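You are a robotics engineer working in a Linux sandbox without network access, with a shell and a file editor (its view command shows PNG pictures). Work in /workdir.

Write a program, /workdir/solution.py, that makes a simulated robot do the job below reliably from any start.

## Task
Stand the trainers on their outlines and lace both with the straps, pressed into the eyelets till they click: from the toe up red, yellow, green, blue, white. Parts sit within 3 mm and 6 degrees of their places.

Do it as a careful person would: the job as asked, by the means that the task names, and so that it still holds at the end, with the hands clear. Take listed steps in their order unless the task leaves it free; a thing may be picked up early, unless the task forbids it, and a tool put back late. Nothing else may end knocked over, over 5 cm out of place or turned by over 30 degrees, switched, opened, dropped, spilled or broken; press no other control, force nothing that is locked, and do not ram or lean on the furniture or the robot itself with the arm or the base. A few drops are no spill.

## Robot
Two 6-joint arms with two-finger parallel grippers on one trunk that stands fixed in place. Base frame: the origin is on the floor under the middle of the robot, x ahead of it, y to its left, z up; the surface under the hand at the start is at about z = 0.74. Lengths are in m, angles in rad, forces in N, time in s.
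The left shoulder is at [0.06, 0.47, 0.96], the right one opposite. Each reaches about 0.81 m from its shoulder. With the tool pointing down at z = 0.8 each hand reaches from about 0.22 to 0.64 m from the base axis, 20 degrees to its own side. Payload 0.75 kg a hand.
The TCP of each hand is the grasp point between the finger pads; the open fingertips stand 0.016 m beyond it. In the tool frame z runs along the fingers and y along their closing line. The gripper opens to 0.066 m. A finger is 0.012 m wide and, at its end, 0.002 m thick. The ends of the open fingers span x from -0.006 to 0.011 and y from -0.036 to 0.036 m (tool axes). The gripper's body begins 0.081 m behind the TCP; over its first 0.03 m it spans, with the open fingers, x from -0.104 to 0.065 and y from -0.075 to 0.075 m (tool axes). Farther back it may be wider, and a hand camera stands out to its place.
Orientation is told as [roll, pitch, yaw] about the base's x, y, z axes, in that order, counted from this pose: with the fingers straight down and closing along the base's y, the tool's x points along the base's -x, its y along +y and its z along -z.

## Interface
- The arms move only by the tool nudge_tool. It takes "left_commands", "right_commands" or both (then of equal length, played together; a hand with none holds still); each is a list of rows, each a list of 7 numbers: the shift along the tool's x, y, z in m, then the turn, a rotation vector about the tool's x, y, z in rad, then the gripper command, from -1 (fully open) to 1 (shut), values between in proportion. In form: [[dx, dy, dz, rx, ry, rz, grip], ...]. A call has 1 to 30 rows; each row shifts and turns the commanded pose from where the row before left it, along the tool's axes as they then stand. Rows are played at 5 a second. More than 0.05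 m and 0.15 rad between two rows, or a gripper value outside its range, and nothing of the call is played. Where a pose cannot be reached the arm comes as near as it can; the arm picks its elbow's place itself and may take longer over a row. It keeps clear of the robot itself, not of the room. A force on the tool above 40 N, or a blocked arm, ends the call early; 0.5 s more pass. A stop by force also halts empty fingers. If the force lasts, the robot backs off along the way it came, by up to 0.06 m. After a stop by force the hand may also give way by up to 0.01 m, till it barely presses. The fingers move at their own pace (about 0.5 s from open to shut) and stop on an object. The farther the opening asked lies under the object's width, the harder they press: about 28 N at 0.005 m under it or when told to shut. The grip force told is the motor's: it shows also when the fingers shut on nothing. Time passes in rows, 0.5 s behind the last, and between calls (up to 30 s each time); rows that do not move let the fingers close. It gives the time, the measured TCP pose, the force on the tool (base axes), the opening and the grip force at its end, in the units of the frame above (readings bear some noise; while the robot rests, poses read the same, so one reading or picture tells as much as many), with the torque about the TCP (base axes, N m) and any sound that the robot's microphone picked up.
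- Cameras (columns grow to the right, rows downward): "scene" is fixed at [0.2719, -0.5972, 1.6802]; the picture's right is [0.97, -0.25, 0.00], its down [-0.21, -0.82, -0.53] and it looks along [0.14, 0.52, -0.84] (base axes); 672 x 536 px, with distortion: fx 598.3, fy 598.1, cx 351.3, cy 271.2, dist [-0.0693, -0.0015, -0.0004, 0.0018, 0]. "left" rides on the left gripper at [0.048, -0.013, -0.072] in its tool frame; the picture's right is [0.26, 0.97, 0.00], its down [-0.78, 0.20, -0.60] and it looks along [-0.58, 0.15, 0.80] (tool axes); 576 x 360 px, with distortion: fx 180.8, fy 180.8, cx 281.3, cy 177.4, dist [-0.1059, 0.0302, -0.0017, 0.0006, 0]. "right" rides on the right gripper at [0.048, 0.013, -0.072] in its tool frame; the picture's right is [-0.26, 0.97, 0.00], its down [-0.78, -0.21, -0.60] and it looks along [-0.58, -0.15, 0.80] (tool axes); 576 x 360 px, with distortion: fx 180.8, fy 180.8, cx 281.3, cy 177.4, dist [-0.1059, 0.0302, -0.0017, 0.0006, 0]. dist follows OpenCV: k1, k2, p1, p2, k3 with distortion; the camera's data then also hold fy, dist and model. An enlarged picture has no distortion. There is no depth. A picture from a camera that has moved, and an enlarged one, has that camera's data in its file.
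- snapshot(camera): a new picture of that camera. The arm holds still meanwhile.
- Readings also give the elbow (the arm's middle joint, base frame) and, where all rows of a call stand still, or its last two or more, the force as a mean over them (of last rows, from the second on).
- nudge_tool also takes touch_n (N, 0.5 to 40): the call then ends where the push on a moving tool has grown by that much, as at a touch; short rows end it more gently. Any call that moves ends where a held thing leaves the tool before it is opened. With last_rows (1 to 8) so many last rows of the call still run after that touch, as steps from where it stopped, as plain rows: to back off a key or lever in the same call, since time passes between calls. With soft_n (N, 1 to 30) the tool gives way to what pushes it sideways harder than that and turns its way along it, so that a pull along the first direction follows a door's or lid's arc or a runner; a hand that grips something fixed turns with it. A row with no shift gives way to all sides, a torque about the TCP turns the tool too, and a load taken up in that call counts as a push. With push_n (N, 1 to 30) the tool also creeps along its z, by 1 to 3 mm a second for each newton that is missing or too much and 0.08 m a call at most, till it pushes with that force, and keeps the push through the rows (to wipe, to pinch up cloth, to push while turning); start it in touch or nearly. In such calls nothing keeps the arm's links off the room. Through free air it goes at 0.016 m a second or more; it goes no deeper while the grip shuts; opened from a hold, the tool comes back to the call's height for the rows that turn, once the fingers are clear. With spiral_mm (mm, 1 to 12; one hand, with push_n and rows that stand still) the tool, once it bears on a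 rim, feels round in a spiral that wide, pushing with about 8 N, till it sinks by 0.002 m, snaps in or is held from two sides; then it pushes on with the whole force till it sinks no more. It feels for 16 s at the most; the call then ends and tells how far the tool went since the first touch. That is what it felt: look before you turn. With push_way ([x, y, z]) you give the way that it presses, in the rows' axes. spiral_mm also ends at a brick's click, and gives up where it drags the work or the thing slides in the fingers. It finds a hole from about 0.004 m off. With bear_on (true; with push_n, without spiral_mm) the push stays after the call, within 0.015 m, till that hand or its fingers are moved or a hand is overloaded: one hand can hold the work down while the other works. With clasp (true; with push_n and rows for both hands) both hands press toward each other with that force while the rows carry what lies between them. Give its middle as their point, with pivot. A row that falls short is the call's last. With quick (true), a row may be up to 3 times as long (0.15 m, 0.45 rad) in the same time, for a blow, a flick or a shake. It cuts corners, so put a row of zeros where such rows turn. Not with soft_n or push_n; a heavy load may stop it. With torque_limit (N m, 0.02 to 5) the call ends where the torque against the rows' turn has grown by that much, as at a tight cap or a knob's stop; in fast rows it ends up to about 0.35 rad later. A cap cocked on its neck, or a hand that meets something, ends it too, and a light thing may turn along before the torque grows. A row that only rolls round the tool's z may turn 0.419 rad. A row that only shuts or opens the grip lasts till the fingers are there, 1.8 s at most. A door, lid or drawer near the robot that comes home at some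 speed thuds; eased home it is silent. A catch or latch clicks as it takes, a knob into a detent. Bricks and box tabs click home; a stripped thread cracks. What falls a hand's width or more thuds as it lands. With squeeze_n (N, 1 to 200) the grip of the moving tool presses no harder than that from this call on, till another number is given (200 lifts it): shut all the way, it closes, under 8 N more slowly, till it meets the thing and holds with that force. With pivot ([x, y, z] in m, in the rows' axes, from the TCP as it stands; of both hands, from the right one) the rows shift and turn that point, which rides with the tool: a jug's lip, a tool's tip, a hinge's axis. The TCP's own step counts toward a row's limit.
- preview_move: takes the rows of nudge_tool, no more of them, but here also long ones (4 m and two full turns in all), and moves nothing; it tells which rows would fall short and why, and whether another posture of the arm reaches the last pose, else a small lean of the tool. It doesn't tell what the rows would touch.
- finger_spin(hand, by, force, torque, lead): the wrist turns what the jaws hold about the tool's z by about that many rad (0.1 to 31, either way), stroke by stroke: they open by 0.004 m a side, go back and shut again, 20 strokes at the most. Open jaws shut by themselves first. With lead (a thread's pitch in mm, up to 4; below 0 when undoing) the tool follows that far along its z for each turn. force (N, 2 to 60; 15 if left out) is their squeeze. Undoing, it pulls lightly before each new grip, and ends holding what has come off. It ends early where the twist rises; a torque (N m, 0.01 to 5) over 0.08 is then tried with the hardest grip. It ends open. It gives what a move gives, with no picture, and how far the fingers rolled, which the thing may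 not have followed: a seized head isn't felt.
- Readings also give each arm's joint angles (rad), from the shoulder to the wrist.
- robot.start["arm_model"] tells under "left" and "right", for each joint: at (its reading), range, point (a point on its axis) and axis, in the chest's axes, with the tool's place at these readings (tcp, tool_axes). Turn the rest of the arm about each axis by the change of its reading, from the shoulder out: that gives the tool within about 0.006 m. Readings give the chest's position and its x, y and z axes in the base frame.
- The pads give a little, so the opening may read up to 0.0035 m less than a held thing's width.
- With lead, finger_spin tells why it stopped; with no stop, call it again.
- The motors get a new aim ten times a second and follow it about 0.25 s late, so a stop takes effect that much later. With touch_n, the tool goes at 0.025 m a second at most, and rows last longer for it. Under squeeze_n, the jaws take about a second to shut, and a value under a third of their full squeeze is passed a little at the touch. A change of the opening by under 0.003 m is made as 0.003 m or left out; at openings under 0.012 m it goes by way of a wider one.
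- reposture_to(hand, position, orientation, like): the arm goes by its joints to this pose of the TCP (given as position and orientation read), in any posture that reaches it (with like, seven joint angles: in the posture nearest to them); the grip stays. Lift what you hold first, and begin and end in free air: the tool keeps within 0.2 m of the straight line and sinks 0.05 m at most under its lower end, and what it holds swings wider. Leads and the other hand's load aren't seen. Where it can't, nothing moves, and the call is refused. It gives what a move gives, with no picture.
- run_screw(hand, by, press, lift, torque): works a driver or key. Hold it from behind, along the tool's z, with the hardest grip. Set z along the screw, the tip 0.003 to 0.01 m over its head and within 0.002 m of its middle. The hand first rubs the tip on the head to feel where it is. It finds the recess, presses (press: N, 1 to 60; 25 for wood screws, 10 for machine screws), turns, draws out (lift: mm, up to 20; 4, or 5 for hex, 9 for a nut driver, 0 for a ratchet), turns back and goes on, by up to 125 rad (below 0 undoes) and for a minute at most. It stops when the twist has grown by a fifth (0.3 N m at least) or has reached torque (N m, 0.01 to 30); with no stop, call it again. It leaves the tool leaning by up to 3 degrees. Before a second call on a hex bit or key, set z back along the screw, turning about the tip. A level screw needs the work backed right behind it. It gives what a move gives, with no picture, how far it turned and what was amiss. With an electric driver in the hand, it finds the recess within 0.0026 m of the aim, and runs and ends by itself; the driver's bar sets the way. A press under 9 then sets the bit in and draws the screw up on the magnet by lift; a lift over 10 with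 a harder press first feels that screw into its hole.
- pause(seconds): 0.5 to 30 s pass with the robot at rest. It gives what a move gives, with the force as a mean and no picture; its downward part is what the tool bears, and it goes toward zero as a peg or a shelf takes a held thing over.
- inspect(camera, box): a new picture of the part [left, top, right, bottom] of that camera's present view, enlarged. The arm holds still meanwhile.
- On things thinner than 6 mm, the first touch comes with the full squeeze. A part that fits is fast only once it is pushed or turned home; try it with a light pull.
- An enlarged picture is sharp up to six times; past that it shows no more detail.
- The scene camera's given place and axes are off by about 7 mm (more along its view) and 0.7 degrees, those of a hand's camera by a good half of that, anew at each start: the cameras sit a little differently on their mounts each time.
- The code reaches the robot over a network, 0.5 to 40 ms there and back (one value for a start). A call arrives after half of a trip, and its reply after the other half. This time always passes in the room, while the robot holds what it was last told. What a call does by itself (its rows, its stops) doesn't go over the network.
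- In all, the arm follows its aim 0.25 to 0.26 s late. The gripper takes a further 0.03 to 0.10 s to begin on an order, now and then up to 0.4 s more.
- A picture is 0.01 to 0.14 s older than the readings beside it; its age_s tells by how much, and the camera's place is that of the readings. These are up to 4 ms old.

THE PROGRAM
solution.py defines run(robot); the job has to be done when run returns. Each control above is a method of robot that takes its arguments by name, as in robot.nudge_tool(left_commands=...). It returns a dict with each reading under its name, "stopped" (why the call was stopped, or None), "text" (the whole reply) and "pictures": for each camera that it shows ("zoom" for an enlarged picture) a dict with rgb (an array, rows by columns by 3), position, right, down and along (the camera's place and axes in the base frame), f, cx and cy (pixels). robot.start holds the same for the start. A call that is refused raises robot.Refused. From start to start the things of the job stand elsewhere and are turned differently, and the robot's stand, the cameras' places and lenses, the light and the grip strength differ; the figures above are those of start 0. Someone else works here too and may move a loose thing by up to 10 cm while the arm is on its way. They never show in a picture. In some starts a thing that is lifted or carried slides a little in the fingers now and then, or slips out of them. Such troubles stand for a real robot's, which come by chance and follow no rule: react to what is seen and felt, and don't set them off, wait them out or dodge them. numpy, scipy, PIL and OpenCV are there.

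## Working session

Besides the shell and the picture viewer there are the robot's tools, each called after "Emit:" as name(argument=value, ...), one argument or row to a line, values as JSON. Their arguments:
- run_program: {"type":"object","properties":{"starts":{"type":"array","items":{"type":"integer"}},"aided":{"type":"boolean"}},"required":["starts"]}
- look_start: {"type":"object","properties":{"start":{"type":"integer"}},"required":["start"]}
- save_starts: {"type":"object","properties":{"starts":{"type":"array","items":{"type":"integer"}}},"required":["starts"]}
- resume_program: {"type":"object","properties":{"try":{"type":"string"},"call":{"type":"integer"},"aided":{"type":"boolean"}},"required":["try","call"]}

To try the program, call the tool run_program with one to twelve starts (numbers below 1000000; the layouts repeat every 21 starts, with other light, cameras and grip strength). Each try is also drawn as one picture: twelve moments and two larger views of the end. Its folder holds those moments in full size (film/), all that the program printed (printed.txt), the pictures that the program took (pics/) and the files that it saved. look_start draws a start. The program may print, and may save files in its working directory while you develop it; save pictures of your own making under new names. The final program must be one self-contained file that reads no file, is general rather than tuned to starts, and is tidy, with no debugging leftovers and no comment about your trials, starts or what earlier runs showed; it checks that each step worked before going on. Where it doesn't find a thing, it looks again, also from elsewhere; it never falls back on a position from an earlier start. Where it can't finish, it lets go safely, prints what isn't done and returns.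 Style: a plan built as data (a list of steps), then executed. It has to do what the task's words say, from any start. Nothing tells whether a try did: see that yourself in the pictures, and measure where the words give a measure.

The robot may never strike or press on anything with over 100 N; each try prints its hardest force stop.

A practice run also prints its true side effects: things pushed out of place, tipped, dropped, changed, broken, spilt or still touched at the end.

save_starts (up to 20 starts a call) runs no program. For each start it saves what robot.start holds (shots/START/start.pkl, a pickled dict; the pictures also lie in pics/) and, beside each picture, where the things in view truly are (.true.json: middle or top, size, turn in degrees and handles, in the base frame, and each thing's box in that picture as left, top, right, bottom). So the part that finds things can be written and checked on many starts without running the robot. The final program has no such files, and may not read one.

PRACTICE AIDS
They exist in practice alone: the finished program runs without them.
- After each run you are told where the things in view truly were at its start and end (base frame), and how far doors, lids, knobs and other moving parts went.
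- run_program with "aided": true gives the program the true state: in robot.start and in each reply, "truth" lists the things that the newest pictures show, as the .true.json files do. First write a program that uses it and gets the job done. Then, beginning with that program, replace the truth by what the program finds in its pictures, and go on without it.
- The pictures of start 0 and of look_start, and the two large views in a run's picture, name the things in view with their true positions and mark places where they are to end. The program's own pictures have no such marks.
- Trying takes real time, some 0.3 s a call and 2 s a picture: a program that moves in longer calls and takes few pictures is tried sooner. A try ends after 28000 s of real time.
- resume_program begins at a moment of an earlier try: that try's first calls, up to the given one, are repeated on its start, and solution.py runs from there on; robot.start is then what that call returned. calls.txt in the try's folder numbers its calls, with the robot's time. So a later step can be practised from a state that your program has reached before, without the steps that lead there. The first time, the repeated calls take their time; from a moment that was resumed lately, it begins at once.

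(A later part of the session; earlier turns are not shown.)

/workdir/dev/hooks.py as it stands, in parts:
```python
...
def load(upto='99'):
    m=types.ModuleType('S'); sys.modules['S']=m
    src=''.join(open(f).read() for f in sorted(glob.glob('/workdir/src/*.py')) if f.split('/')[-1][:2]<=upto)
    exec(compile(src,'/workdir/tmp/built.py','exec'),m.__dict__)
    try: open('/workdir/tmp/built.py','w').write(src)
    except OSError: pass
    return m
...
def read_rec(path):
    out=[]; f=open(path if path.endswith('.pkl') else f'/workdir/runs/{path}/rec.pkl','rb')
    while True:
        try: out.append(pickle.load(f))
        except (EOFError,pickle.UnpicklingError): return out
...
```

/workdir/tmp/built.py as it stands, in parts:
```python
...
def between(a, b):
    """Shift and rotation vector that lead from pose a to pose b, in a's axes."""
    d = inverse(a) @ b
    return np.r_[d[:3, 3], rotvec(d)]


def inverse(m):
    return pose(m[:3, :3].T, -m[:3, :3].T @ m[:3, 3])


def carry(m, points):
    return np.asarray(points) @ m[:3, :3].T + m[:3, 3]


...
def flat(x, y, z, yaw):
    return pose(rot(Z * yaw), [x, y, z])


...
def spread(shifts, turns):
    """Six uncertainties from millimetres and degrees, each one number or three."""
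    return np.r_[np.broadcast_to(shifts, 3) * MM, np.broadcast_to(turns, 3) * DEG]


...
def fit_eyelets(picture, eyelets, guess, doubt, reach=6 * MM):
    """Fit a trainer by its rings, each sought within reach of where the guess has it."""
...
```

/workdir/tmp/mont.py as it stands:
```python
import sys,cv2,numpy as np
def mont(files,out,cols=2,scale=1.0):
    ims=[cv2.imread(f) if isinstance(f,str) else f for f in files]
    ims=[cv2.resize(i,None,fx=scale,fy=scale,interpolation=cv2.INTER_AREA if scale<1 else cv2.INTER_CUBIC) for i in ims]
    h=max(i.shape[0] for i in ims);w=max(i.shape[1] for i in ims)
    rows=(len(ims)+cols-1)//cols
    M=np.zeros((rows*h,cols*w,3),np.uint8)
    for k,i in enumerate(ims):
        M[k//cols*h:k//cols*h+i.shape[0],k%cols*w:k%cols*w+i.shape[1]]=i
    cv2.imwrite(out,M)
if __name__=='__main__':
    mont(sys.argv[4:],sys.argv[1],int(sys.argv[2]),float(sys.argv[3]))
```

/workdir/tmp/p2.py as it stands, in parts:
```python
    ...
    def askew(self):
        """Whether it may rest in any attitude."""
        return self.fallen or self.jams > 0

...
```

```bash
cd /workdir; cat dev/e19.py; cat dev/hooks.py; cat dev/e6.py; cat dev/tracer.py
```

```text
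from e6 import *
def truth(robot,t):
    r=robot.snapshot(camera='scene'); tr=r['truth']; tr=tr['things'] if isinstance(tr,dict) else tr
    return [x for x in tr if t.name in x['name']]
@guarded
def run(robot):
    c,k=resume(robot); out={}
    for task in S.PLAN[:7]: S.carry_out(c,*task)
    checkpoint(c,7)
    for side,t in c.trainers.items(): out[side]=dict(truth=truth(c.robot,t),views=[])
    for side in c.trainers:
        t=c.trainer(side); a=t.arm; V=out[side]['views']
        f=t.find(); V.append(('find',f.picture))
        for i,o in enumerate(t.outline_fits):
            a.travel(a.tip_at(o.picture.joints)); V.append((f'same{i}',a.look(S.carry(t.pose,t.eyelets.points),.016)))
        a.view(S.carry(t.pose,t.middle),25*S.DEG,0,.15); V.append(('inspect',a.look(S.carry(t.pose,t.eyelets.points),.016)))
        for col in ('red','white'):
            a.set_opening(.015); a.travel(t.pose@t.seats[col]@S.shift([0,0,.012])@S.GRASPS[0].held); V.append((col,a.look(S.carry(t.pose,t.eyelets.points),.016)))
    c.park()
    for side,t in c.trainers.items():
        lens=robot.start['pictures']['scene']; w=S.camera_pose(lens)
        out[side]['views'].append(('scene',S.Picture(S.enlarge(c.robot,'scene',lens,w,S.carry(t.to_scene@t.pose,t.eyelets.points),.02),w)))
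        out[side]['truth2']=truth(c.robot,t)
    attach(c,None); pickle.dump((c,out),open('views.pkl','wb'))
"""development hooks: save pictures with overlays, log moves"""
import sys,glob,types,pickle,time,cv2,numpy as np
np.set_printoptions(precision=4,suppress=True,linewidth=200)
def load(upto='99'):
    m=types.ModuleType('S'); sys.modules['S']=m
    src=''.join(open(f).read() for f in sorted(glob.glob('/workdir/src/*.py')) if f.split('/')[-1][:2]<=upto)
    exec(compile(src,'/workdir/tmp/built.py','exec'),m.__dict__)
    try: open('/workdir/tmp/built.py','w').write(src)
    except OSError: pass
    return m
N=[0]
def overlay(S,pic,items,name,save=True):
    im=pic.rgb[...,::-1].copy()
    for shape,where in items:
        P,n=shape.outline(pic,where)
        uv=pic.project(S.carry(where,P))
        for u in uv[pic.shows(uv)]: cv2.circle(im,tuple((u*8).astype(int)),5,(255,0,255),-1,cv2.LINE_AA,3)
    N[0]+=1
    if save: cv2.imwrite(f'o{N[0]:03d}_{name}.jpg',im,[1,90])
    return im
def six(S,a,b):
    d=S.between(a,b); return f'{(d[:3]*1e3).round(1)} {np.degrees(d[3:]).round(1)}'
def truthT(S,t,flip=1):
    R=S.rot(S.Z*np.radians(t['yaw']))@(S.rot(S.X*flip*np.pi/2) if t['tilt']>45 else np.eye(3))
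    return S.pose(R,np.array(t['centre'])-R@[0,0,.0032])
class Rec:
    """records every call; optionally replays the first n calls of an earlier record"""
    def __init__(s,robot,replay=None,n=0):
        s.robot=robot; s.out=open('rec.pkl','wb'); s.k=0; s.n=n; s.Refused=getattr(robot,'Refused',Exception)
        s.old=read_rec(replay) if replay else None
        s.start=unpack(s.old[0][2]) if replay else robot.start
        s.put('start',{},s.start)
    def put(s,name,kw,r):
        if 'pictures' in r: r=dict(r,pictures={c:dict(p,rgb=cv2.imencode('.png',p['rgb'],[cv2.IMWRITE_PNG_COMPRESSION,1])[1]) for c,p in r['pictures'].items()})
        pickle.dump((name,kw,r),s.out); s.out.flush()
    def __getattr__(s,name):
        def call(**kw):
            s.k+=1
            if s.k<=s.n:
                assert s.old[s.k][0]==name,(s.k,name,s.old[s.k][0]); pickle.dump(s.old[s.k],s.out); return unpack(s.old[s.k][2])
            r=getattr(s.robot,name)(**kw); s.put(name,kw,r); return r
        return call
def unpack(r):
    return dict(r,pictures={c:dict(p,rgb=cv2.imdecode(p['rgb'],1)) for c,p in r['pictures'].items()}) if 'pictures' in r else r
def read_rec(path):
    out=[]; f=open(path if path.endswith('.pkl') else f'/workdir/runs/{path}/rec.pkl','rb')
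    while True:
        try: out.append(pickle.load(f))
        except (EOFError,pickle.UnpicklingError): return out
def plot(series,size=(260,200),title=''):
    """series: list of (x,y,bgr)"""
    im=np.full((size[1],size[0],3),255,np.uint8); xs=np.concatenate([s[0] for s in series]); ys=np.concatenate([s[1] for s in series])
    fx=lambda x:(10+(np.array(x)-xs.min())/(np.ptp(xs)+1e-9)*(size[0]-20)).astype(int); fy=lambda y:(size[1]-15-(np.array(y)-ys.min())/(np.ptp(ys)+1e-9)*(size[1]-35)).astype(int)
    cv2.line(im,(int(fx(0)),0),(int(fx(0)),999),(200,)*3); cv2.line(im,(0,int(fy(0))),(999,int(fy(0))),(200,)*3)
    for x,y,c in series:
        for u,v in zip(fx(x),fy(y)): cv2.circle(im,(int(u),int(v)),2,c,-1)
    cv2.putText(im,f'{title} y {ys.min():.1f}..{ys.max():.1f}',(2,11),0,.38,(0,0,0)); cv2.putText(im,f'x {xs.min():.1f}..{xs.max():.1f}',(2,size[1]-3),0,.38,(0,0,0)); cv2.rectangle(im,(0,0),(size[0]-1,size[1]-1),(0,0,0))
    return im
sys.path.insert(0,'/workdir/tmp')
from mont import mont

def guarded(f):
    def g(*a,**k):
        import traceback
        try: f(*a,**k)
        except Exception: print(traceback.format_exc())
        print('\n'*2500)
    return g
class Hybrid:
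    """replays a record from call k up to call n, then goes on with the live robot"""
    def __init__(s,run,k,n,robot):
        s.R=read_rec(run); s.k,s.n,s.robot=k,n,robot; s.start=unpack(s.R[0][2]); s.Refused=robot.Refused
    def __getattr__(s,name):
        def call(**kw):
            s.k+=1
            if s.k<=s.n:
                assert s.R[s.k][0]==name,(s.k,name); return unpack(s.R[s.k][2])
            return getattr(s.robot,name)(**kw)
        return call
import sys,os,copy,ctypes; sys.path.insert(0,'/workdir/dev'); ctypes.CDLL('libc.so.6').mallopt(-3,1<<20)
from hooks import *; from tracer import *
S=load(); instrument_straps(S,*instrument(S))
S.Picture.__getstate__=lambda p:dict(p.__dict__,layers={})
def attach(c,robot):
    c.robot=robot
    for a in c.arms.values(): a.robot=robot
def checkpoint(c,k,task=()):
    robot=c.robot; r=robot.pause(seconds=0.5)
    attach(c,None); pickle.dump((c,k),open(f'ck{k:02d}_call{robot.k}_t{r["t"]:.2f}.pkl','wb')); attach(c,robot)
    print('== checkpoint',k,'call',robot.k,'t',r['t'],*task,flush=True); return r['t']
class Stop(BaseException): pass
def attempt(f,*a):
    import traceback
    try: f(*a)
    except S.Failed as e: print('ATTEMPT FAILED',e); return str(e)
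    except Exception as e: print('ATTEMPT Error',traceback.format_exc()[-900:]); return repr(e)
S.attempt=attempt
note=S.Arm.note
def capped(a,r):
    note(a,r)
    if r['t']>LIMIT[0]: raise Stop
S.Arm.note=capped; LIMIT=[1e9]
def resume(robot):
    if robot.start['t']==0: return S.Cell(Rec(robot)),0
    fs=sorted(glob.glob('/workdir/runs/*/ck*_t*.pkl'),key=lambda f:(round(abs(float(f.split('_t')[-1][:-4])-robot.start['t']),2),f))
    print('resuming from',fs[0],robot.start['t']); c,k=pickle.load(open(fs[0],'rb')); attach(c,Rec(robot)); c.robot.k=int(fs[0].split('call')[1].split('_')[0])
    return c,k
@guarded
def run(robot,upto=99,step_limit=330):
    c,k=resume(robot); t=robot.start['t']
    try:
        for i,task in enumerate(S.PLAN[:upto]):
            if i<k: continue
            LIMIT[0]=t+step_limit; problem=S.carry_out(c,*task)
            if problem:
                print('STEP FAILED',task,problem)
                if task[0]!='inspect': break
            t=checkpoint(c,i+1,task)
    except Stop: print('STEP FAILED: too long',task)
    LIMIT[0]=1e9; c.survey(); import resource; u=resource.getrusage(0); print('RSS MB',u.ru_maxrss//1024,'cpu',u.ru_utime)
"""wrap the program's functions to log and draw what they do"""
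from hooks import *
def instrument(S,save=True):
    T=[0.0]
    def wrap(owner,name,after):
        f=getattr(owner,name)
        def g(*a,**k):
            try: r=f(*a,**k)
            except S.Failed as e: print(f'{T[0]:.0f}s',name,'FAILED',e); raise
            try: m=after(r,*a,**k)
            except Exception as e: m='(tracer: %r)'%e
            if m: print(f'{T[0]:.0f}s',name,m,flush=True)
            return r
        setattr(owner,name,g)
    def note(r,a,reply):
        T[0]=reply['t']
        if reply.get('stopped') or reply.get('heard'): return f"{a.name} {reply.get('heard','')} {(reply['stopped'] or '')[:90]} F {a.force}"
    wrap(S.Arm,'note',note)
    LOG=[]
    def fol(r,a,path,*x,**k):
        LOG.append((a.name,np.array(path),a.aim.copy(),a.joints.copy(),a.lag.copy(),x,k,a.opening)); 
        if save and len(LOG)%10==0: pickle.dump(LOG,open('moves.pkl','wb'))
    wrap(S.Arm,'follow',fol)
    def ov(p,items,name):
        if save: overlay(S,p,items,f'{T[0]:03.0f}s_{name}')
    wrap(S,'find_fingers',lambda r,a:f'{a.name} {r} {(a.mount[:3,3]*1e3).round(1)}')
    def sv(r,robot):
        if save: N[0]+=1; cv2.imwrite(f'o{N[0]:03d}_scene.jpg',r.rgb[...,::-1]); pickle.dump(dict(rgb=r.rgb,f=r.f,cx=r.centre[0],cy=r.centre[1],pose=r.pose,hidden=r.hidden),open(f'scene{N[0]:03d}.pkl','wb'))
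    wrap(S,'survey',sv)
    wrap(S,'spot_board',lambda r,p:'None' if r is None else f'{r[:2,3]} {np.degrees(S.yaw_of(r)):.1f}')
    wrap(S,'fit_eyelets',lambda r,p,e,*a,**k:ov(p,[(e,r.pose)],f'eye{r.support*100:.0f}_{r.count}'))
    def lo(r,a,O,Tt):
        if not Tt: ov(O[-1].picture,[(S.Outline(a.side>0),O[-1].pose)],'outline')
        else: return f'{np.degrees(a.offsets).round(1)} {r[:3,3]} {np.degrees(S.yaw_of(r)):.1f} n={len(O)}'
    wrap(S,'learn_offsets',lo)
    wrap(S.Trainer,'find',lambda r,t:six(S,t.place,t.pose))
    wrap(S.Trainer,'take',lambda r,t:f'{r} w{t.arm.opening} {t.arm.reply[t.arm.name+"_finger_force"]}N '+six(S,t.pose@t.grasp,t.arm.tip))
    wrap(S.Trainer,'carry_to',lambda r,t,w,*a,**k:f'{r} z{(w[2,3]-t.place[2,3])*1e3:.0f} '+six(S,w,t.pose)+' grip '+six(S,t.pose@t.grasp,t.arm.tip))
    return wrap,ov

def gname(S,g):
    z=g.held[:3,2]; y=g.held[:3,1]
    kind='fork' if g in S.FORKS else 'band' if g.width<.004 else 'ends' if abs(y[0])>.9 else 'hgt' if abs(y[2])>.9 else 'wid'
    return f"{'L' if g.laces else 'S'}-{kind} slant{np.degrees(np.arctan2(-z[1],-z[2])):.0f} lean{np.degrees(np.arcsin(z[0])):.0f} flip{np.sign(y.sum()):.0f} askew{np.degrees(S.angle(g.held,g.tip)):.0f}"
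def where(S,p): return f'{p[:3,3].round(3)} yaw{np.degrees(S.yaw_of(p)):.0f} up{p[:3,2].round(2)}'
def instrument_straps(S,wrap,ov):
    last={'g':S.GRASPS[0]}
    init=S.Fit.__init__
    def finit(f,picture,shape,stuff,*a,**k):
        init(f,picture,shape,stuff,*a,**k)
        if stuff in S.COLOURS:
            if last.get('fit') is None or last['fit'].picture is not picture or f.support>=last['fit'].support: last['fit']=f
    S.Fit.__init__=finit
    def show(s,name):
        f=last.pop('fit',None)
        if f is None: return 'nofit'
        h=f.picture.hidden; f.picture.hidden=0*h
        ov(f.picture,[(s.solid,f.pose)],f'{s.colour}_{name}{f.support*100:.0f}'); f.picture.hidden=h
        return f'sup {f.support:.2f}/{f.count}'
    wrap(S.Strap,'scene_hints',lambda r,s,a:(last.pop('fit',0),f'{s.name} {[list(p[:2].round(3)) for p in r[:4]]}'.replace('np.float64',''))[1])
    wrap(S,'has_ends',lambda r,*a:None if r else 'False')
    wrap(S.Strap,'confirm',lambda r,s,p,g:f'{r} {show(s,"seek")} '+where(S,s.pose if r else g[0]))
    wrap(S.Strap,'seek_near',lambda r,s,p,*a:None if r else f'False {p.round(3)}')
    pinch=S.Strap.pinch
    def pin(s,g):
        last['g']=g; k=s.kerbs.intrusion(S.carry(s.pose@g.tip,S.FINGER_ENDS[g.width]))*1e3 if s.kerbs else -99
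        print(f'   grasp {gname(S,g)} trouble {s.trouble(s.pose@g.tip):.2f} kerb {k:.1f} jams {s.jams}'); return pinch(s,g)
    S.Strap.pinch=pin
    wrap(S.Strap,'track',lambda r,s:f'{r} {show(s,"track")} '+six(S,s.pose@last["g"].tip,s.arm.tip))
    def hold(r,s,*a,**k):
        last['h']=f'{r is not None} w{s.arm.opening*1e3:.1f} {show(s,"hold")} '+six(S,S.inverse(last["g"].held),S.inverse(s.held))
        if 'also' not in k: return last['h']
    wrap(S.Strap,'check_hold',hold)
    wrap(S.Arm,'is_free',lambda r,a,t,*x:None if r else f'False {where(S,t)}')
    wrap(S.Arm,'ease',lambda r,a,w,s:f'{w[2]*1e3:.0f} -> {r*1e3:.1f}' if abs(w[0])+abs(w[1])==0 else None)
    for n in ('pinch','lift','lever','is_fast'): wrap(S.Strap,n,lambda r,s,*g:f'{r} w{s.arm.opening*1e3:.1f}')
    wrap(S.Strap,'put_aside',lambda r,s:f'{r} {where(S,s.pose)}')
    wrap(S.Strap,'measure',lambda r,s:'None' if r is None else f'{(r[:3]*1e3).round(1)} {np.degrees(r[3:]).round(1)} {"shoe" if s.eyelets_seen else "BLIND"} '+six(S,s.trainer.place,s.trainer.pose)+' hold '+last['h'])
    for n in ('thread','press'): wrap(S.Strap,n,lambda r,s,*a:f'{r} '+six(S,s.seat,s.arm.tip@S.inverse(s.held))+f' F{s.arm.force}')
    def seated(r,s):
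        f=last.get('fit'); return f'{s.colour} {r} '+six(S,s.seat,f.pose)+' '+show(s,'seated')
    wrap(S.Strap,'is_seated',seated)
```

```bash
cd /workdir; cat > tmp/an57.py <<'E'
import sys; sys.path.insert(0,'/workdir/dev')
from hooks import *
S=load()
rows={}
for k in (2,3,6,9,10,11,15,16):
    c,out=pickle.load(open(f'runs/057_start{k}/views.pkl','rb'))
    for side,t in c.trainers.items():
        o=out[side]; tr=o['truth'][0]; tr2=o['truth2'][0]
        if k==2 and side=='left': print(tr)
        m=np.array(tr['middle'] if 'middle' in tr else tr['centre']); tg=np.array([.5597,-.0976 if side=='left' else .0378])
        true=(m[:2]-tg)*1e3
        line=f'{k:2d} {side:5s} true {true.round(1)} |'
        for name,p in o['views']:
            place=t.place_in_scene if name=='scene' else t.place
            g=place if name=='scene' else t.pose
            f=S.fit_eyelets(p,t.eyelets,g,S.spread(8,3))
            d=S.between(place,f.pose)
            # constrained
            g2=place@S.flat(d[0],d[1],0,d[5])
            f2=S.fit_eyelets(p,t.eyelets,g2,S.spread([8,8,.05],[.02,.02,3]))
            d2=S.between(place,f2.pose)
            mid=(S.carry(S.inverse(place)@f.pose,t.middle)-t.middle)
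            rows.setdefault(name,[]).append(np.r_[t.arm.side,f.support,d[:3]*1e3-np.r_[true,0],mid*1e3-np.r_[true,0],d2[:2]*1e3-true,f2.support])
        print(line,{n:rows[n][-1][8:10].round(1).tolist() for n,_ in o['views']})
for n,r in rows.items():
    r=np.array(r); 
    for s in (-1,1):
        q=r[r[:,0]==s]; print(n,s,len(q),'mean',q[:,1:].mean(0).round(2),'sd',q[:,1:].std(0).round(2))
E
python3 tmp/an57.py
```

```text
{'name': 'washed left trainer', 'centre': [0.562, -0.096, 0.813], 'size': [0.112, 0.305, 0.122], 'yaw': 90.0, 'tilt': 0, 'foot_top_z': [0.752, 0.874]}
 2 left  true [2.3 1.6] | {'find': [-2.3, -1.5], 'same0': [-2.6, -1.5], 'same1': [-4.2, -2.9], 'same2': [-3.7, -1.7], 'same3': [-5.7, -0.6], 'inspect': [-1.8, -1.3], 'red': [-1.5, -0.9], 'white': [-2.6, -0.1], 'scene': [-6.1, -12.9]}
 2 right true [ 0.3 -1.8] | {'find': [-2.5, 1.2], 'same0': [-2.4, 1.5], 'same1': [-3.0, 2.6], 'same2': [-3.3, 1.6], 'same3': [-5.5, 1.2], 'inspect': [-2.1, 1.4], 'red': [-0.5, 1.8], 'white': [-2.6, 0.0], 'scene': [-6.3, -11.6]}
 3 left  true [0.3 0.6] | {'find': [-2.1, -0.7], 'same0': [-2.7, -1.3], 'same1': [-2.9, -2.8], 'same2': [-3.0, -2.3], 'same3': [-5.5, -1.1], 'inspect': [-1.1, -0.6], 'red': [-0.9, -0.9], 'white': [-3.2, 1.2], 'scene': [-0.8, -2.5]}
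 3 right true [ 0.3 -0.8] | {'find': [-1.9, 0.8], 'same0': [-2.0, 1.4], 'same1': [-2.1, 1.6], 'same2': [-2.2, 0.5], 'same3': [-3.6, -0.3], 'inspect': [-1.9, 0.6], 'red': [0.0, 0.3], 'white': [-1.6, -0.4], 'scene': [-0.7, -1.4]}
 6 left  true [-0.7  0.6] | {'find': [-1.7, -1.6], 'same0': [-3.2, -1.9], 'same1': [-1.6, -2.7], 'same2': [-2.2, -2.9], 'same3': [-3.9, -2.1], 'inspect': [-1.6, -1.7], 'red': [-1.0, -2.0], 'white': [-2.3, -1.9], 'scene': [-1.4, -4.8]}
 6 right true [ 2.3 -1.8] | {'find': [-1.7, 2.5], 'same0': [-3.2, 1.6], 'same1': [-1.3, 1.2], 'same2': [-1.3, 0.9], 'same3': [-2.9, 0.1], 'inspect': [-1.3, 2.1], 'red': [-2.5, 2.1], 'white': [-1.7, 3.7], 'scene': [-1.9, -3.6]}
 9 left  true [1.3 0.6] | {'find': [-2.2, -1.6], 'same0': [-3.1, -1.6], 'same1': [-3.9, -3.0], 'same2': [-2.8, -1.4], 'same3': [-5.1, -0.3], 'inspect': [-1.9, -2.0], 'red': [-0.6, -0.6], 'white': [-1.7, -0.7], 'scene': [-3.7, -2.2]}
 9 right true [-0.7 -1.8] | {'find': [-2.6, 0.8], 'same0': [-3.3, 2.1], 'same1': [-2.7, 2.5], 'same2': [-2.4, 1.2], 'same3': [-4.5, 1.1], 'inspect': [-2.3, 1.3], 'red': [-0.2, 1.7], 'white': [-2.2, 0.4], 'scene': [-3.0, -1.1]}
10 left  true [1.3 1.6] | {'find': [-3.1, -2.7], 'same0': [-3.0, -2.2], 'same1': [-3.5, -3.7], 'same2': [-3.0, -2.4], 'same3': [-4.4, -1.8], 'inspect': [-2.3, -2.8], 'red': [-1.3, -2.3], 'white': [-2.3, -3.4], 'scene': [-2.8, -5.3]}
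10 right true [ 1.3 -1.8] | {'find': [-3.0, 2.4], 'same0': [-3.1, 3.1], 'same1': [-4.2, 3.3], 'same2': [-4.6, 1.8], 'same3': [-6.5, 1.9], 'inspect': [-2.7, 2.0], 'red': [-1.3, 2.3], 'white': [-2.9, 2.4], 'scene': [-2.9, -3.1]}
11 left  true [ 0.3 -1.4] | {'find': [-3.6, -0.7], 'same0': [-3.0, -2.4], 'same1': [-2.8, -2.5], 'same2': [-3.0, -1.1], 'same3': [-4.2, -0.6], 'inspect': [-3.1, -0.2], 'red': [-1.1, -0.2], 'white': [-3.5, 1.4], 'scene': [-1.2, -1.5]}
11 right true [ 1.3 -1.8] | {'find': [-3.3, 0.9], 'same0': [-2.8, 1.8], 'same1': [-4.7, 3.2], 'same2': [-3.1, 1.1], 'same3': [-6.8, 0.0], 'inspect': [-2.9, 1.1], 'red': [-2.4, 0.7], 'white': [-4.6, 0.6], 'scene': [-1.2, 0.3]}
15 left  true [0.3 0.6] | {'find': [-2.5, -0.7], 'same0': [-3.7, -0.9], 'same1': [-3.3, -1.9], 'same2': [-3.1, -1.4], 'same3': [-4.2, -0.8], 'inspect': [-1.7, -0.3], 'red': [-1.5, -0.5], 'white': [-2.9, 1.8], 'scene': [-3.1, -1.8]}
15 right true [ 1.3 -1.8] | {'find': [-2.4, 1.5], 'same0': [-3.1, 1.1], 'same1': [-4.0, 3.1], 'same2': [-3.3, 1.7], 'same3': [-4.3, 0.2], 'inspect': [-3.0, 2.0], 'red': [-1.0, 1.2], 'white': [-2.2, 0.4], 'scene': [-3.4, -1.0]}
16 left  true [ 0.3 -0.4] | {'find': [-1.8, -1.9], 'same0': [-3.3, -1.0], 'same1': [-1.5, -1.9], 'same2': [-2.1, -2.5], 'same3': [-2.8, -1.9], 'inspect': [-2.1, -1.5], 'red': [-0.9, -1.7], 'white': [-1.7, -0.2], 'scene': [-4.5, -5.7]}
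16 right true [-0.7 -1.8] | {'find': [-2.2, 1.2], 'same0': [-3.5, 1.8], 'same1': [-3.3, 2.2], 'same2': [-2.6, 1.6], 'same3': [-4.8, 0.9], 'inspect': [-1.7, 0.9], 'red': [-1.0, 2.1], 'white': [-2.6, 2.9], 'scene': [-4.0, -4.4]}
find -1 8 mean [ 1.   -1.12 -1.74 -2.23 -1.06 -1.49 -2.23 -2.41 -1.44  0.69] sd [0.   0.82 0.89 0.43 0.55 0.66 0.44 0.61 0.66 0.11]
find 1 8 mean [ 0.99 -0.84  1.15 -2.23 -0.82  1.42 -2.23 -2.45  1.42  0.67] sd [0.   0.74 0.9  0.35 0.49 0.65 0.35 0.51 0.63 0.09]
same0 -1 8 mean [ 0.99 -1.89 -1.07 -2.4  -1.98 -0.72 -2.4  -3.08 -1.6   0.5 ] sd [0.01 0.47 0.81 0.39 0.26 0.6  0.39 0.33 0.5  0.08]
same0 1 8 mean [ 0.97 -1.67  2.02 -2.33 -1.77  1.01 -2.33 -2.92  1.8   0.45] sd [0.02 0.59 0.57 0.33 0.35 0.47 0.33 0.48 0.56 0.08]
same1 -1 8 mean [ 1.   -1.22 -1.37 -1.95 -1.33 -1.44 -1.95 -2.97 -2.69  0.72] sd [0.   0.86 0.72 0.53 0.65 0.58 0.53 0.92 0.55 0.13]
same1 1 8 mean [ 0.99 -1.37  1.6  -2.15 -1.34  1.2  -2.15 -3.18  2.46  0.6 ] sd [0.01 0.72 0.78 0.66 0.57 0.43 0.66 1.06 0.72 0.18]
same2 -1 8 mean [ 1.   -0.85 -2.1  -2.04 -1.27 -1.82 -2.04 -2.87 -1.97  0.85] sd [0.01 0.66 0.87 0.48 0.42 0.57 0.48 0.49 0.59 0.08]
same2 1 8 mean [ 1.   -0.95  1.27 -2.17 -1.17  1.16 -2.17 -2.85  1.31  0.86] sd [0.   0.95 0.8  0.58 0.6  0.38 0.58 0.93 0.41 0.07]
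same3 -1 8 mean [ 0.99 -1.12 -0.97 -1.91 -1.55 -1.14 -1.92 -4.47 -1.14  0.68] sd [0.01 0.72 0.91 0.52 0.35 0.69 0.52 0.9  0.64 0.15]
same3 1 8 mean [ 0.98 -1.23  0.99 -2.32 -1.4   0.85 -2.33 -4.88  0.66  0.6 ] sd [0.01 0.97 0.99 0.51 0.71 0.79 0.5  1.27 0.7  0.14]
inspect -1 8 mean [ 0.99 -0.88 -1.65 -2.57 -0.75 -1.39 -2.56 -1.93 -1.3   0.57] sd [0.   0.85 1.   0.55 0.62 0.81 0.55 0.54 0.84 0.1 ]
inspect 1 8 mean [ 0.99 -0.63  1.06 -2.35 -0.53  1.31 -2.35 -2.23  1.41  0.58] sd [0.01 0.69 0.74 0.57 0.47 0.52 0.57 0.54 0.52 0.15]
red -1 8 mean [ 0.93 -0.55 -0.88 -2.35 -1.05 -1.14 -2.36 -1.11 -1.15  0.88] sd [0.01 0.59 0.93 0.57 0.29 0.7  0.57 0.3  0.69 0.06]
red 1 8 mean [ 0.91 -0.51  1.83 -2.29 -0.68  1.54 -2.29 -1.12  1.53  0.84] sd [0.01 1.11 0.8  0.54 0.79 0.66 0.53 0.88 0.67 0.17]
white -1 8 mean [ 0.94  0.02 -1.06 -2.32 -0.48 -1.29 -2.33 -2.52 -0.23  0.22] sd [0.02 0.49 1.16 0.54 0.31 0.87 0.54 0.61 1.66 0.06]
white 1 8 mean [ 0.93 -0.43  2.06 -2.13 -0.37  1.85 -2.13 -2.55  1.23  0.28] sd [0.02 1.13 0.85 0.33 0.82 0.64 0.33 0.88 1.41 0.1 ]
scene -1 8 mean [ 1.   -4.3  -6.51  4.13 -4.16 -6.04  4.13 -2.94 -4.6   0.79] sd [0.   1.51 3.76 6.27 1.86 4.   6.27 1.7  3.5  0.29]
scene 1 8 mean [ 1.   -3.97 -5.17  3.76 -3.84 -4.83  3.75 -2.93 -3.23  0.8 ] sd [0.   1.33 4.36 6.31 1.7  4.53 6.31 1.64 3.47 0.3 ]
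```

```bash
cd /workdir; cat > tmp/slips.py <<'E'
import sys; sys.path.insert(0,'/workdir/dev')
from hooks import *
import os
seen=set(); heard={}
for d in sorted(glob.glob('runs/0[123]*_start*')):
    if not os.path.exists(d+'/rec.pkl'): continue
    R=read_rec(d+'/rec.pkl'); tg={}; n=0; zg={}
    for i,(name,kw,r) in enumerate(R):
        if r.get('heard'): heard.setdefault(name,set()).add(str(r['heard']))
        if name=='inspect' and 'heard' in r.get('text',''): heard.setdefault('inspect-text',set()).add(r['text'][:100])
        if name!='nudge_tool': continue
        for s in ('left','right'):
            c=kw.get(s+'_commands')
            if not c: continue
            if c[-1][6]==1 and s not in tg: tg[s]=r['t']; zg[s]=np.array(r[s+'_position']); n+=1
            if 'left the tool' in (r.get('stopped') or '') and s in tg:
                print(d[5:],'call',i,s,f"t {r['t']:.0f} since grip {r['t']-tg[s]:.1f}",'from',zg[s],'at',r[s+'_position'],'w',r[s+'_gripper_width'],r.get('heard'),'rows',len(c))
            if c[-1][6]<1: tg.pop(s,None)
    if n>=3: print('   ',d[5:],'grips',n)
print(heard)
E
python3 tmp/slips.py 2>&1 | tail -90
```

```text
013_start12 call 96 left t 94 since grip 2.2 from [0.5939 0.1867 0.8507] at [0.595, 0.1878, 0.8709] w 0.0 None rows 5
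013_start12 call 210 right t 217 since grip 12.2 from [ 0.4416 -0.2632  0.8476] at [0.441, -0.2631, 0.8602] w 0.0 None rows 9
    015_start13 grips 6
    015_start18 grips 4
    018_start0 grips 5
018_start1 call 35 right t 38 since grip 3.8 from [ 0.5492 -0.2617  0.851 ] at [0.551, -0.2621, 0.9233] w 0.0 None rows 6
    018_start1 grips 5
    019_start0 grips 17
    019_start1 grips 7
    019_start2 grips 16
    019_start3 grips 17
021_start21 call 678 left t 831 since grip 5.9 from [0.3673 0.1319 0.757 ] at [0.4644, 0.0784, 0.9355] w 0.0 thud rows 30
    021_start21 grips 24
    021_start22 grips 24
    021_start24 grips 17
021_start25 call 364 left t 425 since grip 12.3 from [0.6092 0.3044 0.7826] at [0.3276, 0.1177, 0.7611] w 0.0 None rows 6
    021_start25 grips 28
021_start33 call 547 right t 666 since grip 5.2 from [ 0.5578 -0.3446  0.7827] at [0.5561, -0.345, 0.862] w 0.0 None rows 26
    021_start33 grips 28
021_start34 call 1040 right t 1385 since grip 26.1 from [ 0.4558 -0.2422  0.7544] at [0.4523, -0.2404, 0.807] w 0.0 None rows 30
021_start34 call 1365 right t 1860 since grip 21.3 from [ 0.3242 -0.1851  0.7601] at [0.324, -0.1862, 0.7811] w 0.0 None rows 25
    021_start34 grips 45
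021_start38 call 379 right t 436 since grip 1.7 from [ 0.435  -0.326   0.7736] at [0.4341, -0.3259, 0.8023] w 0.0 None rows 5
    021_start38 grips 19
028_start12 call 92 right t 83 since grip 6.4 from [ 0.576  -0.332   0.7815] at [0.5851, -0.3224, 0.7971] w 0.0 None rows 3
028_start26 call 102 right t 89 since grip 14.4 from [ 0.5117 -0.3537  0.7766] at [0.5194, -0.3493, 0.792] w 0.0 None rows 3
028_start47 call 94 right t 82 since grip 3.1 from [ 0.5162 -0.3215  0.7716] at [0.52, -0.3179, 0.772] w 0.0 None rows 3
028_start5 call 96 right t 84 since grip 6.8 from [ 0.5003 -0.363   0.7771] at [0.517, -0.3638, 0.7944] w 0.0 None rows 3
028_start54 call 90 right t 84 since grip 6.5 from [ 0.5949 -0.3299  0.7714] at [0.6012, -0.3307, 0.7794] w 0.0 None rows 3
028_start75 call 94 right t 90 since grip 9.7 from [ 0.5699 -0.319   0.778 ] at [0.5834, -0.3054, 0.7829] w 0.0 None rows 8
030_start12 call 91 right t 95 since grip 1.7 from [ 0.5737 -0.3307  0.7769] at [0.577, -0.3205, 0.7845] w 0.0 None rows 5
    030_start14 grips 3
    030_start18 grips 3
    030_start26 grips 3
030_start5 call 87 right t 78 since grip 3.0 from [ 0.4981 -0.3509  0.7752] at [0.5193, -0.3544, 0.7985] w 0.0 None rows 5
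    030_start5 grips 3
032_start14 call 120 right t 113 since grip 27.9 from [ 0.4855 -0.361   0.7773] at [0.4682, -0.3493, 0.7779] w 0.0 None rows 30
032_start35 call 110 right t 111 since grip 31.0 from [ 0.4849 -0.3596  0.7768] at [0.4649, -0.351, 0.7704] w 0.0 None rows 11
032_start39 call 96 right t 105 since grip 24.8 from [ 0.446  -0.3577  0.7755] at [0.4248, -0.3476, 0.7765] w 0.0 None rows 1
    033_start18 grips 6
    033_start39 grips 6
    034_start18 grips 6
    034_start39 grips 4
035_start18 call 197 left t 208 since grip 3.6 from [0.7175 0.2797 0.7662] at [0.7179, 0.2803, 0.9349] w 0.0 thud rows 30
    035_start18 grips 5
    035_start21 grips 18
    035_start22 grips 23
    035_start33 grips 12
    035_start34 grips 22
035_start4 call 135 right t 130 since grip 1.9 from [ 0.4367 -0.3773  0.782 ] at [0.4375, -0.377, 0.8115] w 0.0 None rows 5
    035_start4 grips 14
035_start5 call 401 left t 474 since grip 19.4 from [0.6251 0.3816 0.7629] at [0.4369, 0.1696, 0.7699] w 0.0 None rows 5
    035_start5 grips 16
035_start8 call 515 left t 650 since grip 1.8 from [0.4649 0.275  0.7771] at [0.4646, 0.2773, 0.8066] w 0.0 None rows 5
035_start8 call 533 left t 672 since grip 4.1 from [0.4743 0.2795 0.7727] at [0.4656, 0.275, 0.813] w 0.0 None rows 6
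    035_start8 grips 18
{'nudge_tool': {'snap', 'thud', 'pop'}}
```

```bash
cd /workdir; cat tmp/log.sh tmp/prev.py tmp/calls.py; ls runs/035_start22/ck*; grep -n "STEP FAILED" -B70 runs/035_start22/printed.txt | cut -c1-170 | grep -v "^.*track True" | tail -70
```

```text
#!/bin/bash
# log.sh run from to : lines between checkpoints
grep -v '^$' /workdir/runs/$1/printed.txt | sed -n "/checkpoint $2 /,/checkpoint $3 /p" | sed 's/  */ /g; s/\[ /[/g; s/ \]/]/g; s/the force on the tool passed its limit at 40 N (the readings/40N/' | cut -c1-${4:-200}
"""replay from checkpoints; pose of the previous strap relative to the trainer in the same picture"""
import sys,io,contextlib; sys.path.insert(0,'/workdir/dev')
from hooks import *
S=load()
class Done(BaseException): pass
class Rep:
    Refused=ValueError
    def __init__(s,R,k): s.R,s.k=R,k; s.start=unpack(R[0][2])
    def __getattr__(s,name):
        def call(**kw):
            s.k+=1
            if s.k>=len(s.R) or s.R[s.k][0]!=name: raise Done
            return unpack(s.R[s.k][2])
        return call
fit0=S.Trainer.fit; OUT=[]
def fit(t,p,g,d):
    h=p.hidden.copy(); f=fit0(t,p,g,d)
    if t.laced and f.support>.6:
        c=t.laced[-1]; p.hidden=h; seat=f.pose@t.seats[c]
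        k=S.Fit(p,S.SEATED[c],c,seat,S.spread(3,4),2e-3)
        if k.support>.6: OUT.append((c,S.between(seat,k.pose),k.count))
    return f
S.Trainer.fit=fit
press0=S.Strap.press; SN={}
def press(s,h):
    press0(s,h); SN[s.name]=S.between(s.seat,s.arm.tip@S.inverse(s.held))
S.Strap.press=press
fmt=lambda d:' '.join('%5.1f'%v for v in np.r_[d[:3]*1e3,np.degrees(d[3:])])
for run in sys.argv[1:]:
    R=read_rec(run)
    for f in sorted(glob.glob(f'/workdir/runs/{run}/ck*pkl'))[6:16]:
        c,k=pickle.load(open(f,'rb')); rob=Rep(R,int(f.split('call')[1].split('_')[0])); c.robot=rob
        for a in c.arms.values(): a.robot=rob
        OUT.clear()
        try: c.lace(*S.PLAN[k][1:])
        except (Done,S.Failed): pass
        if OUT:
            col,d,n=max(OUT[:3],key=lambda o:o[2]); name=c.straps[S.PLAN[k][1],col].name
            print(run,S.PLAN[k][1][0],'%-6s'%col,fmt(d),n,'| snap',fmt(SN.get(name,np.zeros(6))),flush=True)
import sys; sys.path.insert(0,'/workdir/dev')
from hooks import *
R=read_rec(sys.argv[1]); t0,t1=float(sys.argv[2]),float(sys.argv[3]); full=len(sys.argv)>4
for i,(n,k,r) in enumerate(R):
    if n!='inspect' and t0<=r.get('t',-1)<=t1:
        a='left' if 'left_commands' in k else 'right'; rows=np.array(k.get(a+'_commands',[[0]*7]))
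        print(i,r['t'],a,len(rows),(rows[:,:3].sum(0)*1e3).round(1),'g%.2f'%rows[-1,6],r[a+'_position'],'w',r[a+'_gripper_width'],r[a+'_finger_force'],'F',r[a+'_contact_force'],r.get('heard',''),r['stopped'] or '',r[a+'_joint angles'] if full else '')
        if full: print('    ',[l[:300] for l in r['text'].split('\n') if not l.startswith(('left_','right_','t:','chest'))])
runs/035_start22/ck01_call4_t4.30.pkl
runs/035_start22/ck02_call18_t12.30.pkl
runs/035_start22/ck03_call35_t30.10.pkl
runs/035_start22/ck04_call92_t76.00.pkl
runs/035_start22/ck05_call110_t98.30.pkl
runs/035_start22/ck06_call143_t125.50.pkl
runs/035_start22/ck07_call157_t134.70.pkl
runs/035_start22/ck08_call210_t208.60.pkl
runs/035_start22/ck09_call245_t251.90.pkl
runs/035_start22/ck10_call282_t302.00.pkl
runs/035_start22/ck11_call315_t344.90.pkl
runs/035_start22/ck12_call374_t419.50.pkl
224-   grasp S-ends slant66 lean0 flip1 askew21 trouble 0.42 kerb 5.8 jams 0
229-575s note left  stopped in row 1 (left hand): the force on the tool passed its limit at 40 N (the readings F [ 1.3  1.6 -0.2]
230-575s pinch False w0.0
231-583s confirm True sup 0.97/167 [0.501 0.347 0.745] yaw-3 up[-0.06 -1.    0.02]
232-   grasp L-ends slant50 lean0 flip1 askew0 trouble 1.53 kerb 4.6 jams 0
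236-594s note left  stopped in row 1 (left hand): the force on the tool passed its limit at 50 N (the readings F [-1.4  1.6 -0.2]
237-594s pinch False w18.0
238-602s confirm True sup 0.97/169 [0.501 0.348 0.745] yaw-3 up[-0.06 -1.    0.02]
239-   grasp S-hgt slant90 lean-28 flip-1 askew22 trouble 0.49 kerb 8.3 jams 0
243-612s pinch False w0.0
244-618s confirm True sup 0.97/169 [0.501 0.348 0.745] yaw-3 up[-0.06 -1.    0.02]
245-   grasp S-ends slant54 lean0 flip-1 askew10 trouble 0.62 kerb 4.2 jams 0
246-624s track False sup 0.50/127 [  0.5   0.3 -49.3] [0.5 0.2 0.1]
247-624s pinch False w26.0
248-630s confirm True sup 0.97/170 [0.501 0.348 0.745] yaw-3 up[-0.06 -1.    0.02]
249-   grasp S-ends slant66 lean0 flip1 askew21 trouble 0.42 kerb 5.8 jams 0
253-641s pinch False w0.0
254-ATTEMPT FAILED the green strap of the right trainer is not laced
255-648s confirm True sup 0.99/171 [0.501 0.348 0.745] yaw-3 up[-0.06 -1.    0.02]
256-   grasp S-hgt slant90 lean-28 flip-1 askew22 trouble 0.51 kerb 8.0 jams 0
260-658s pinch False w0.0
261-664s confirm True sup 0.97/169 [0.501 0.347 0.744] yaw-3 up[-0.05 -1.    0.02]
262-   grasp S-ends slant66 lean0 flip1 askew21 trouble 0.46 kerb 5.8 jams 0
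267-675s note left  stopped in row 7 (left hand): the force on the tool passed its limit at 40 N (the readings F [-2.8  0.3  4.5]
268-676s pinch False w0.0
269-683s confirm True sup 0.97/169 [0.501 0.347 0.745] yaw-3 up[-0.05 -1.    0.02]
270-   grasp S-ends slant54 lean0 flip-1 askew10 trouble 0.63 kerb 4.8 jams 0
271-691s track False sup 0.48/121 [  3.3   1.1 -43.3] [ 0.4 -0.2  0.5]
272-691s pinch False w26.0
273-696s confirm True sup 0.98/171 [0.501 0.348 0.745] yaw-3 up[-0.05 -1.    0.01]
274-   grasp S-hgt slant90 lean-28 flip-1 askew22 trouble 0.44 kerb 7.8 jams 0
278-707s pinch False w0.0
279-713s confirm True sup 0.97/169 [0.501 0.348 0.745] yaw-3 up[-0.05 -1.    0.01]
280-   grasp L-ends slant50 lean0 flip1 askew0 trouble 1.55 kerb 4.6 jams 0
285-726s note left  stopped in row 1 (left hand): the force on the tool passed its limit at 52 N (the readings F [-3.2  1.8  2.9]
286-726s pinch False w0.0
287-734s confirm True sup 0.98/171 [0.501 0.347 0.744] yaw-3 up[-0.05 -1.    0.02]
288-   grasp S-ends slant66 lean0 flip1 askew21 trouble 0.45 kerb 5.8 jams 0
293-746s pinch False w0.0
294:STEP FAILED: too long ('lace', 'right', 'green')
```

```bash
cd /workdir; ls runs/035_start22/o*green* | tail -60 | head -12; f=$(ls runs/035_start22/o*_green_seek* | tail -2 | head -1); g=$(ls runs/035_start22/o*scene.jpg | tail -1); python3 - <<E
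import cv2,pickle,numpy as np
a=cv2.imread("$f"); 
import glob
d=pickle.load(open(sorted(glob.glob('runs/035_start22/scene*.pkl'))[-1],'rb'))
p=(np.array([.5,.35,.745])-d['pose'][:3,3])@d['pose'][:3,:3]; u=(p[:2]/p[2]*d['f']+[d['cx'],d['cy']]).astype(int)
b=d['rgb'][max(u[1]-200,0):u[1]+160,max(u[0]-250,0):u[0]+250,::-1]
b=cv2.resize(b,(int(b.shape[1]*360/b.shape[0]),360))
cv2.imwrite('tmp/v.png',np.hstack([a,b]))
E
```

```text
runs/035_start22/o168_493s_green_track97.jpg
runs/035_start22/o169_494s_green_track97.jpg
runs/035_start22/o170_495s_green_track97.jpg
runs/035_start22/o171_506s_green_seek97.jpg
runs/035_start22/o172_511s_green_track97.jpg
runs/035_start22/o173_512s_green_track96.jpg
runs/035_start22/o174_513s_green_track96.jpg
runs/035_start22/o175_514s_green_track95.jpg
runs/035_start22/o176_524s_green_seek98.jpg
runs/035_start22/o177_531s_green_track32.jpg
runs/035_start22/o178_537s_green_seek95.jpg
runs/035_start22/o179_541s_green_track88.jpgTraceback (most recent call last):
  File "<stdin>", line 8, in <module>
    return _nx.concatenate(arrs, 1, dtype=dtype, casting=casting)
           ~~~~~~~~~~~~~~~^^^^^^^^^^^^^^^^^^^^^^^^^^^^^^^^^^^^^^^
ValueError: all the input array dimensions except for the concatenation axis must match exactly, but along dimension 0, the array at index 0 has size 358 and the array at index 1 has size 360
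```

View /workdir/tmp/v.png

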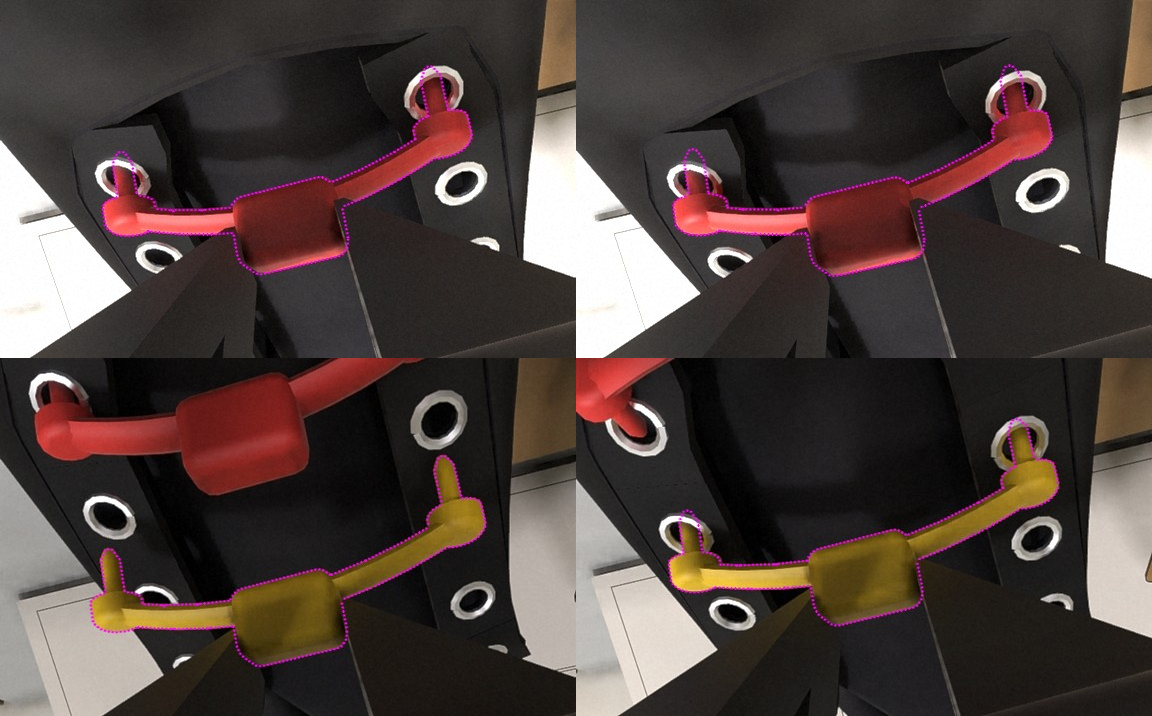

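```bash
cd /workdir; f=$(ls runs/035_start22/o*_green_seek* | tail -2 | head -1); python3 - <<E
import cv2,pickle,numpy as np
a=cv2.imread("$f"); 
import glob
d=pickle.load(open(sorted(glob.glob('runs/035_start22/scene*.pkl'))[-1],'rb'))
p=(np.array([.5,.35,.745])-d['pose'][:3,3])@d['pose'][:3,:3]; u=(p[:2]/p[2]*d['f']+[d['cx'],d['cy']]).astype(int)
b=d['rgb'][max(u[1]-200,0):u[1]+160,max(u[0]-250,0):u[0]+250,::-1]
b=cv2.resize(b,(int(b.shape[1]*a.shape[0]/b.shape[0]),a.shape[0]))
cv2.imwrite('tmp/v.png',np.hstack([a,b]))
E
```

```text
(no output)
```

View /workdir/tmp/v.png

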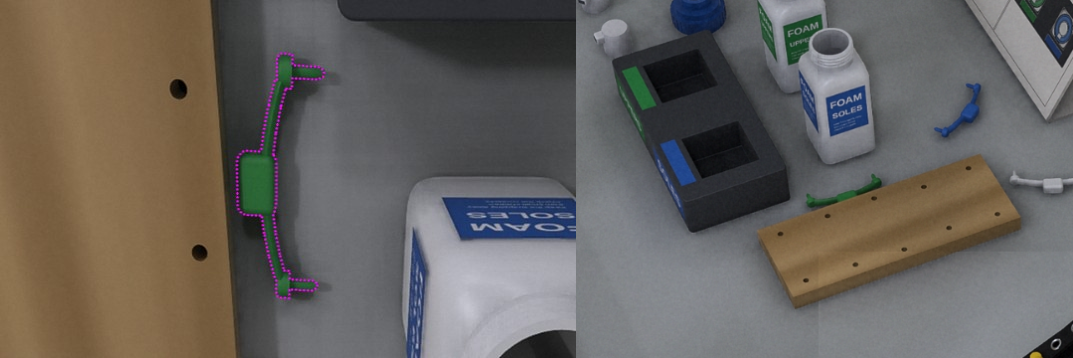

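```bash
cd /workdir; python3 - <<'E'
import glob,re,collections
C=collections.defaultdict(list)
for f in sorted(glob.glob('runs/03[3-9]_*/printed.txt')):
    g=None
    for l in open(f):
        m=re.match(r'\s+grasp (\S+) slant(\S+) lean(\S+) flip(\S+) askew(\d+) trouble (\S+) kerb (\S+)',l)
        if m: g=m.groups(); continue
        m=re.search(r'pinch (True|False) w(\S+)',l)
        if m and g: C[g[0]].append((m[1]=='True',float(m[2]),f[5:16],g[1:])); g=None
for k,v in C.items():
    print(k,len(v),'ok',sum(x[0] for x in v),'widths',sorted(round(x[1],1) for x in v if x[0])[::max(1,len(v)//8)])
    for x in v:
        if not x[0] and 'start22' not in x[2]: print('     fail',x)
E
python3 -c "
import json
for t in json.load(open('shots/1/pics/000_scene.true.json'))['things']:
    if t['centre'][1]>0.2: print(t['name'],t['centre'],t['size'],t.get('yaw'))"
```

```text
S-hgt 23 ok 19 widths [9.7, 9.7, 9.9, 9.9, 9.9, 9.9, 9.9, 10.0, 10.0, 10.1]
L-ends 63 ok 55 widths [14.7, 14.7, 14.7, 14.7, 14.8, 14.9, 15.0, 15.1]
     fail (False, 24.5, '035_start21', ('46', '0', '1', '0', '0.00', '-8.3'))
     fail (False, 25.5, '035_start33', ('66', '0', '1', '0', '0.17', '-50.0'))
     fail (False, 23.1, '035_start34', ('46', '0', '1', '0', '0.13', '-7.3'))
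     fail (False, 26.9, '035_start34', ('54', '0', '1', '0', '0.29', '-10.2'))
     fail (False, 21.2, '035_start4/', ('54', '0', '1', '0', '0.00', '-99.0'))
     fail (False, 26.0, '035_start5/', ('54', '0', '1', '0', '0.00', '-99.0'))
S-ends 26 ok 8 widths [14.7, 14.9, 15.0]
     fail (False, 26.9, '035_start34', ('102', '0', '-1', '10', '0.00', '-12.5'))
     fail (False, 0.0, '035_start34', ('124', '0', '-1', '15', '0.05', '-50.0'))
     fail (False, 0.0, '035_start4/', ('134', '0', '1', '15', '0.06', '-50.0'))
     fail (False, 0.0, '035_start4/', ('134', '0', '1', '15', '0.75', '-50.0'))
S-wid 4 ok 4 widths [7.7, 7.8, 7.8, 8.0]
S-fork 5 ok 4 widths [7.8, 7.8, 9.0, 9.0]
     fail (False, 18.8, '035_start33', ('0', '-0', '-1', '0', '0.00', '-3.7'))
S-band 2 ok 2 widths [2.5, 2.7]
red lace strap [0.35, 0.267, 0.744] [0.056, 0.009, 0.024] -56.0
green lace strap [0.509, 0.356, 0.744] [0.063, 0.009, 0.024] -2.0
blue lace strap [0.631, 0.4, 0.744] [0.064, 0.009, 0.024] 39.0
white lace strap [0.663, 0.298, 0.744] [0.067, 0.009, 0.024] -22.0
```

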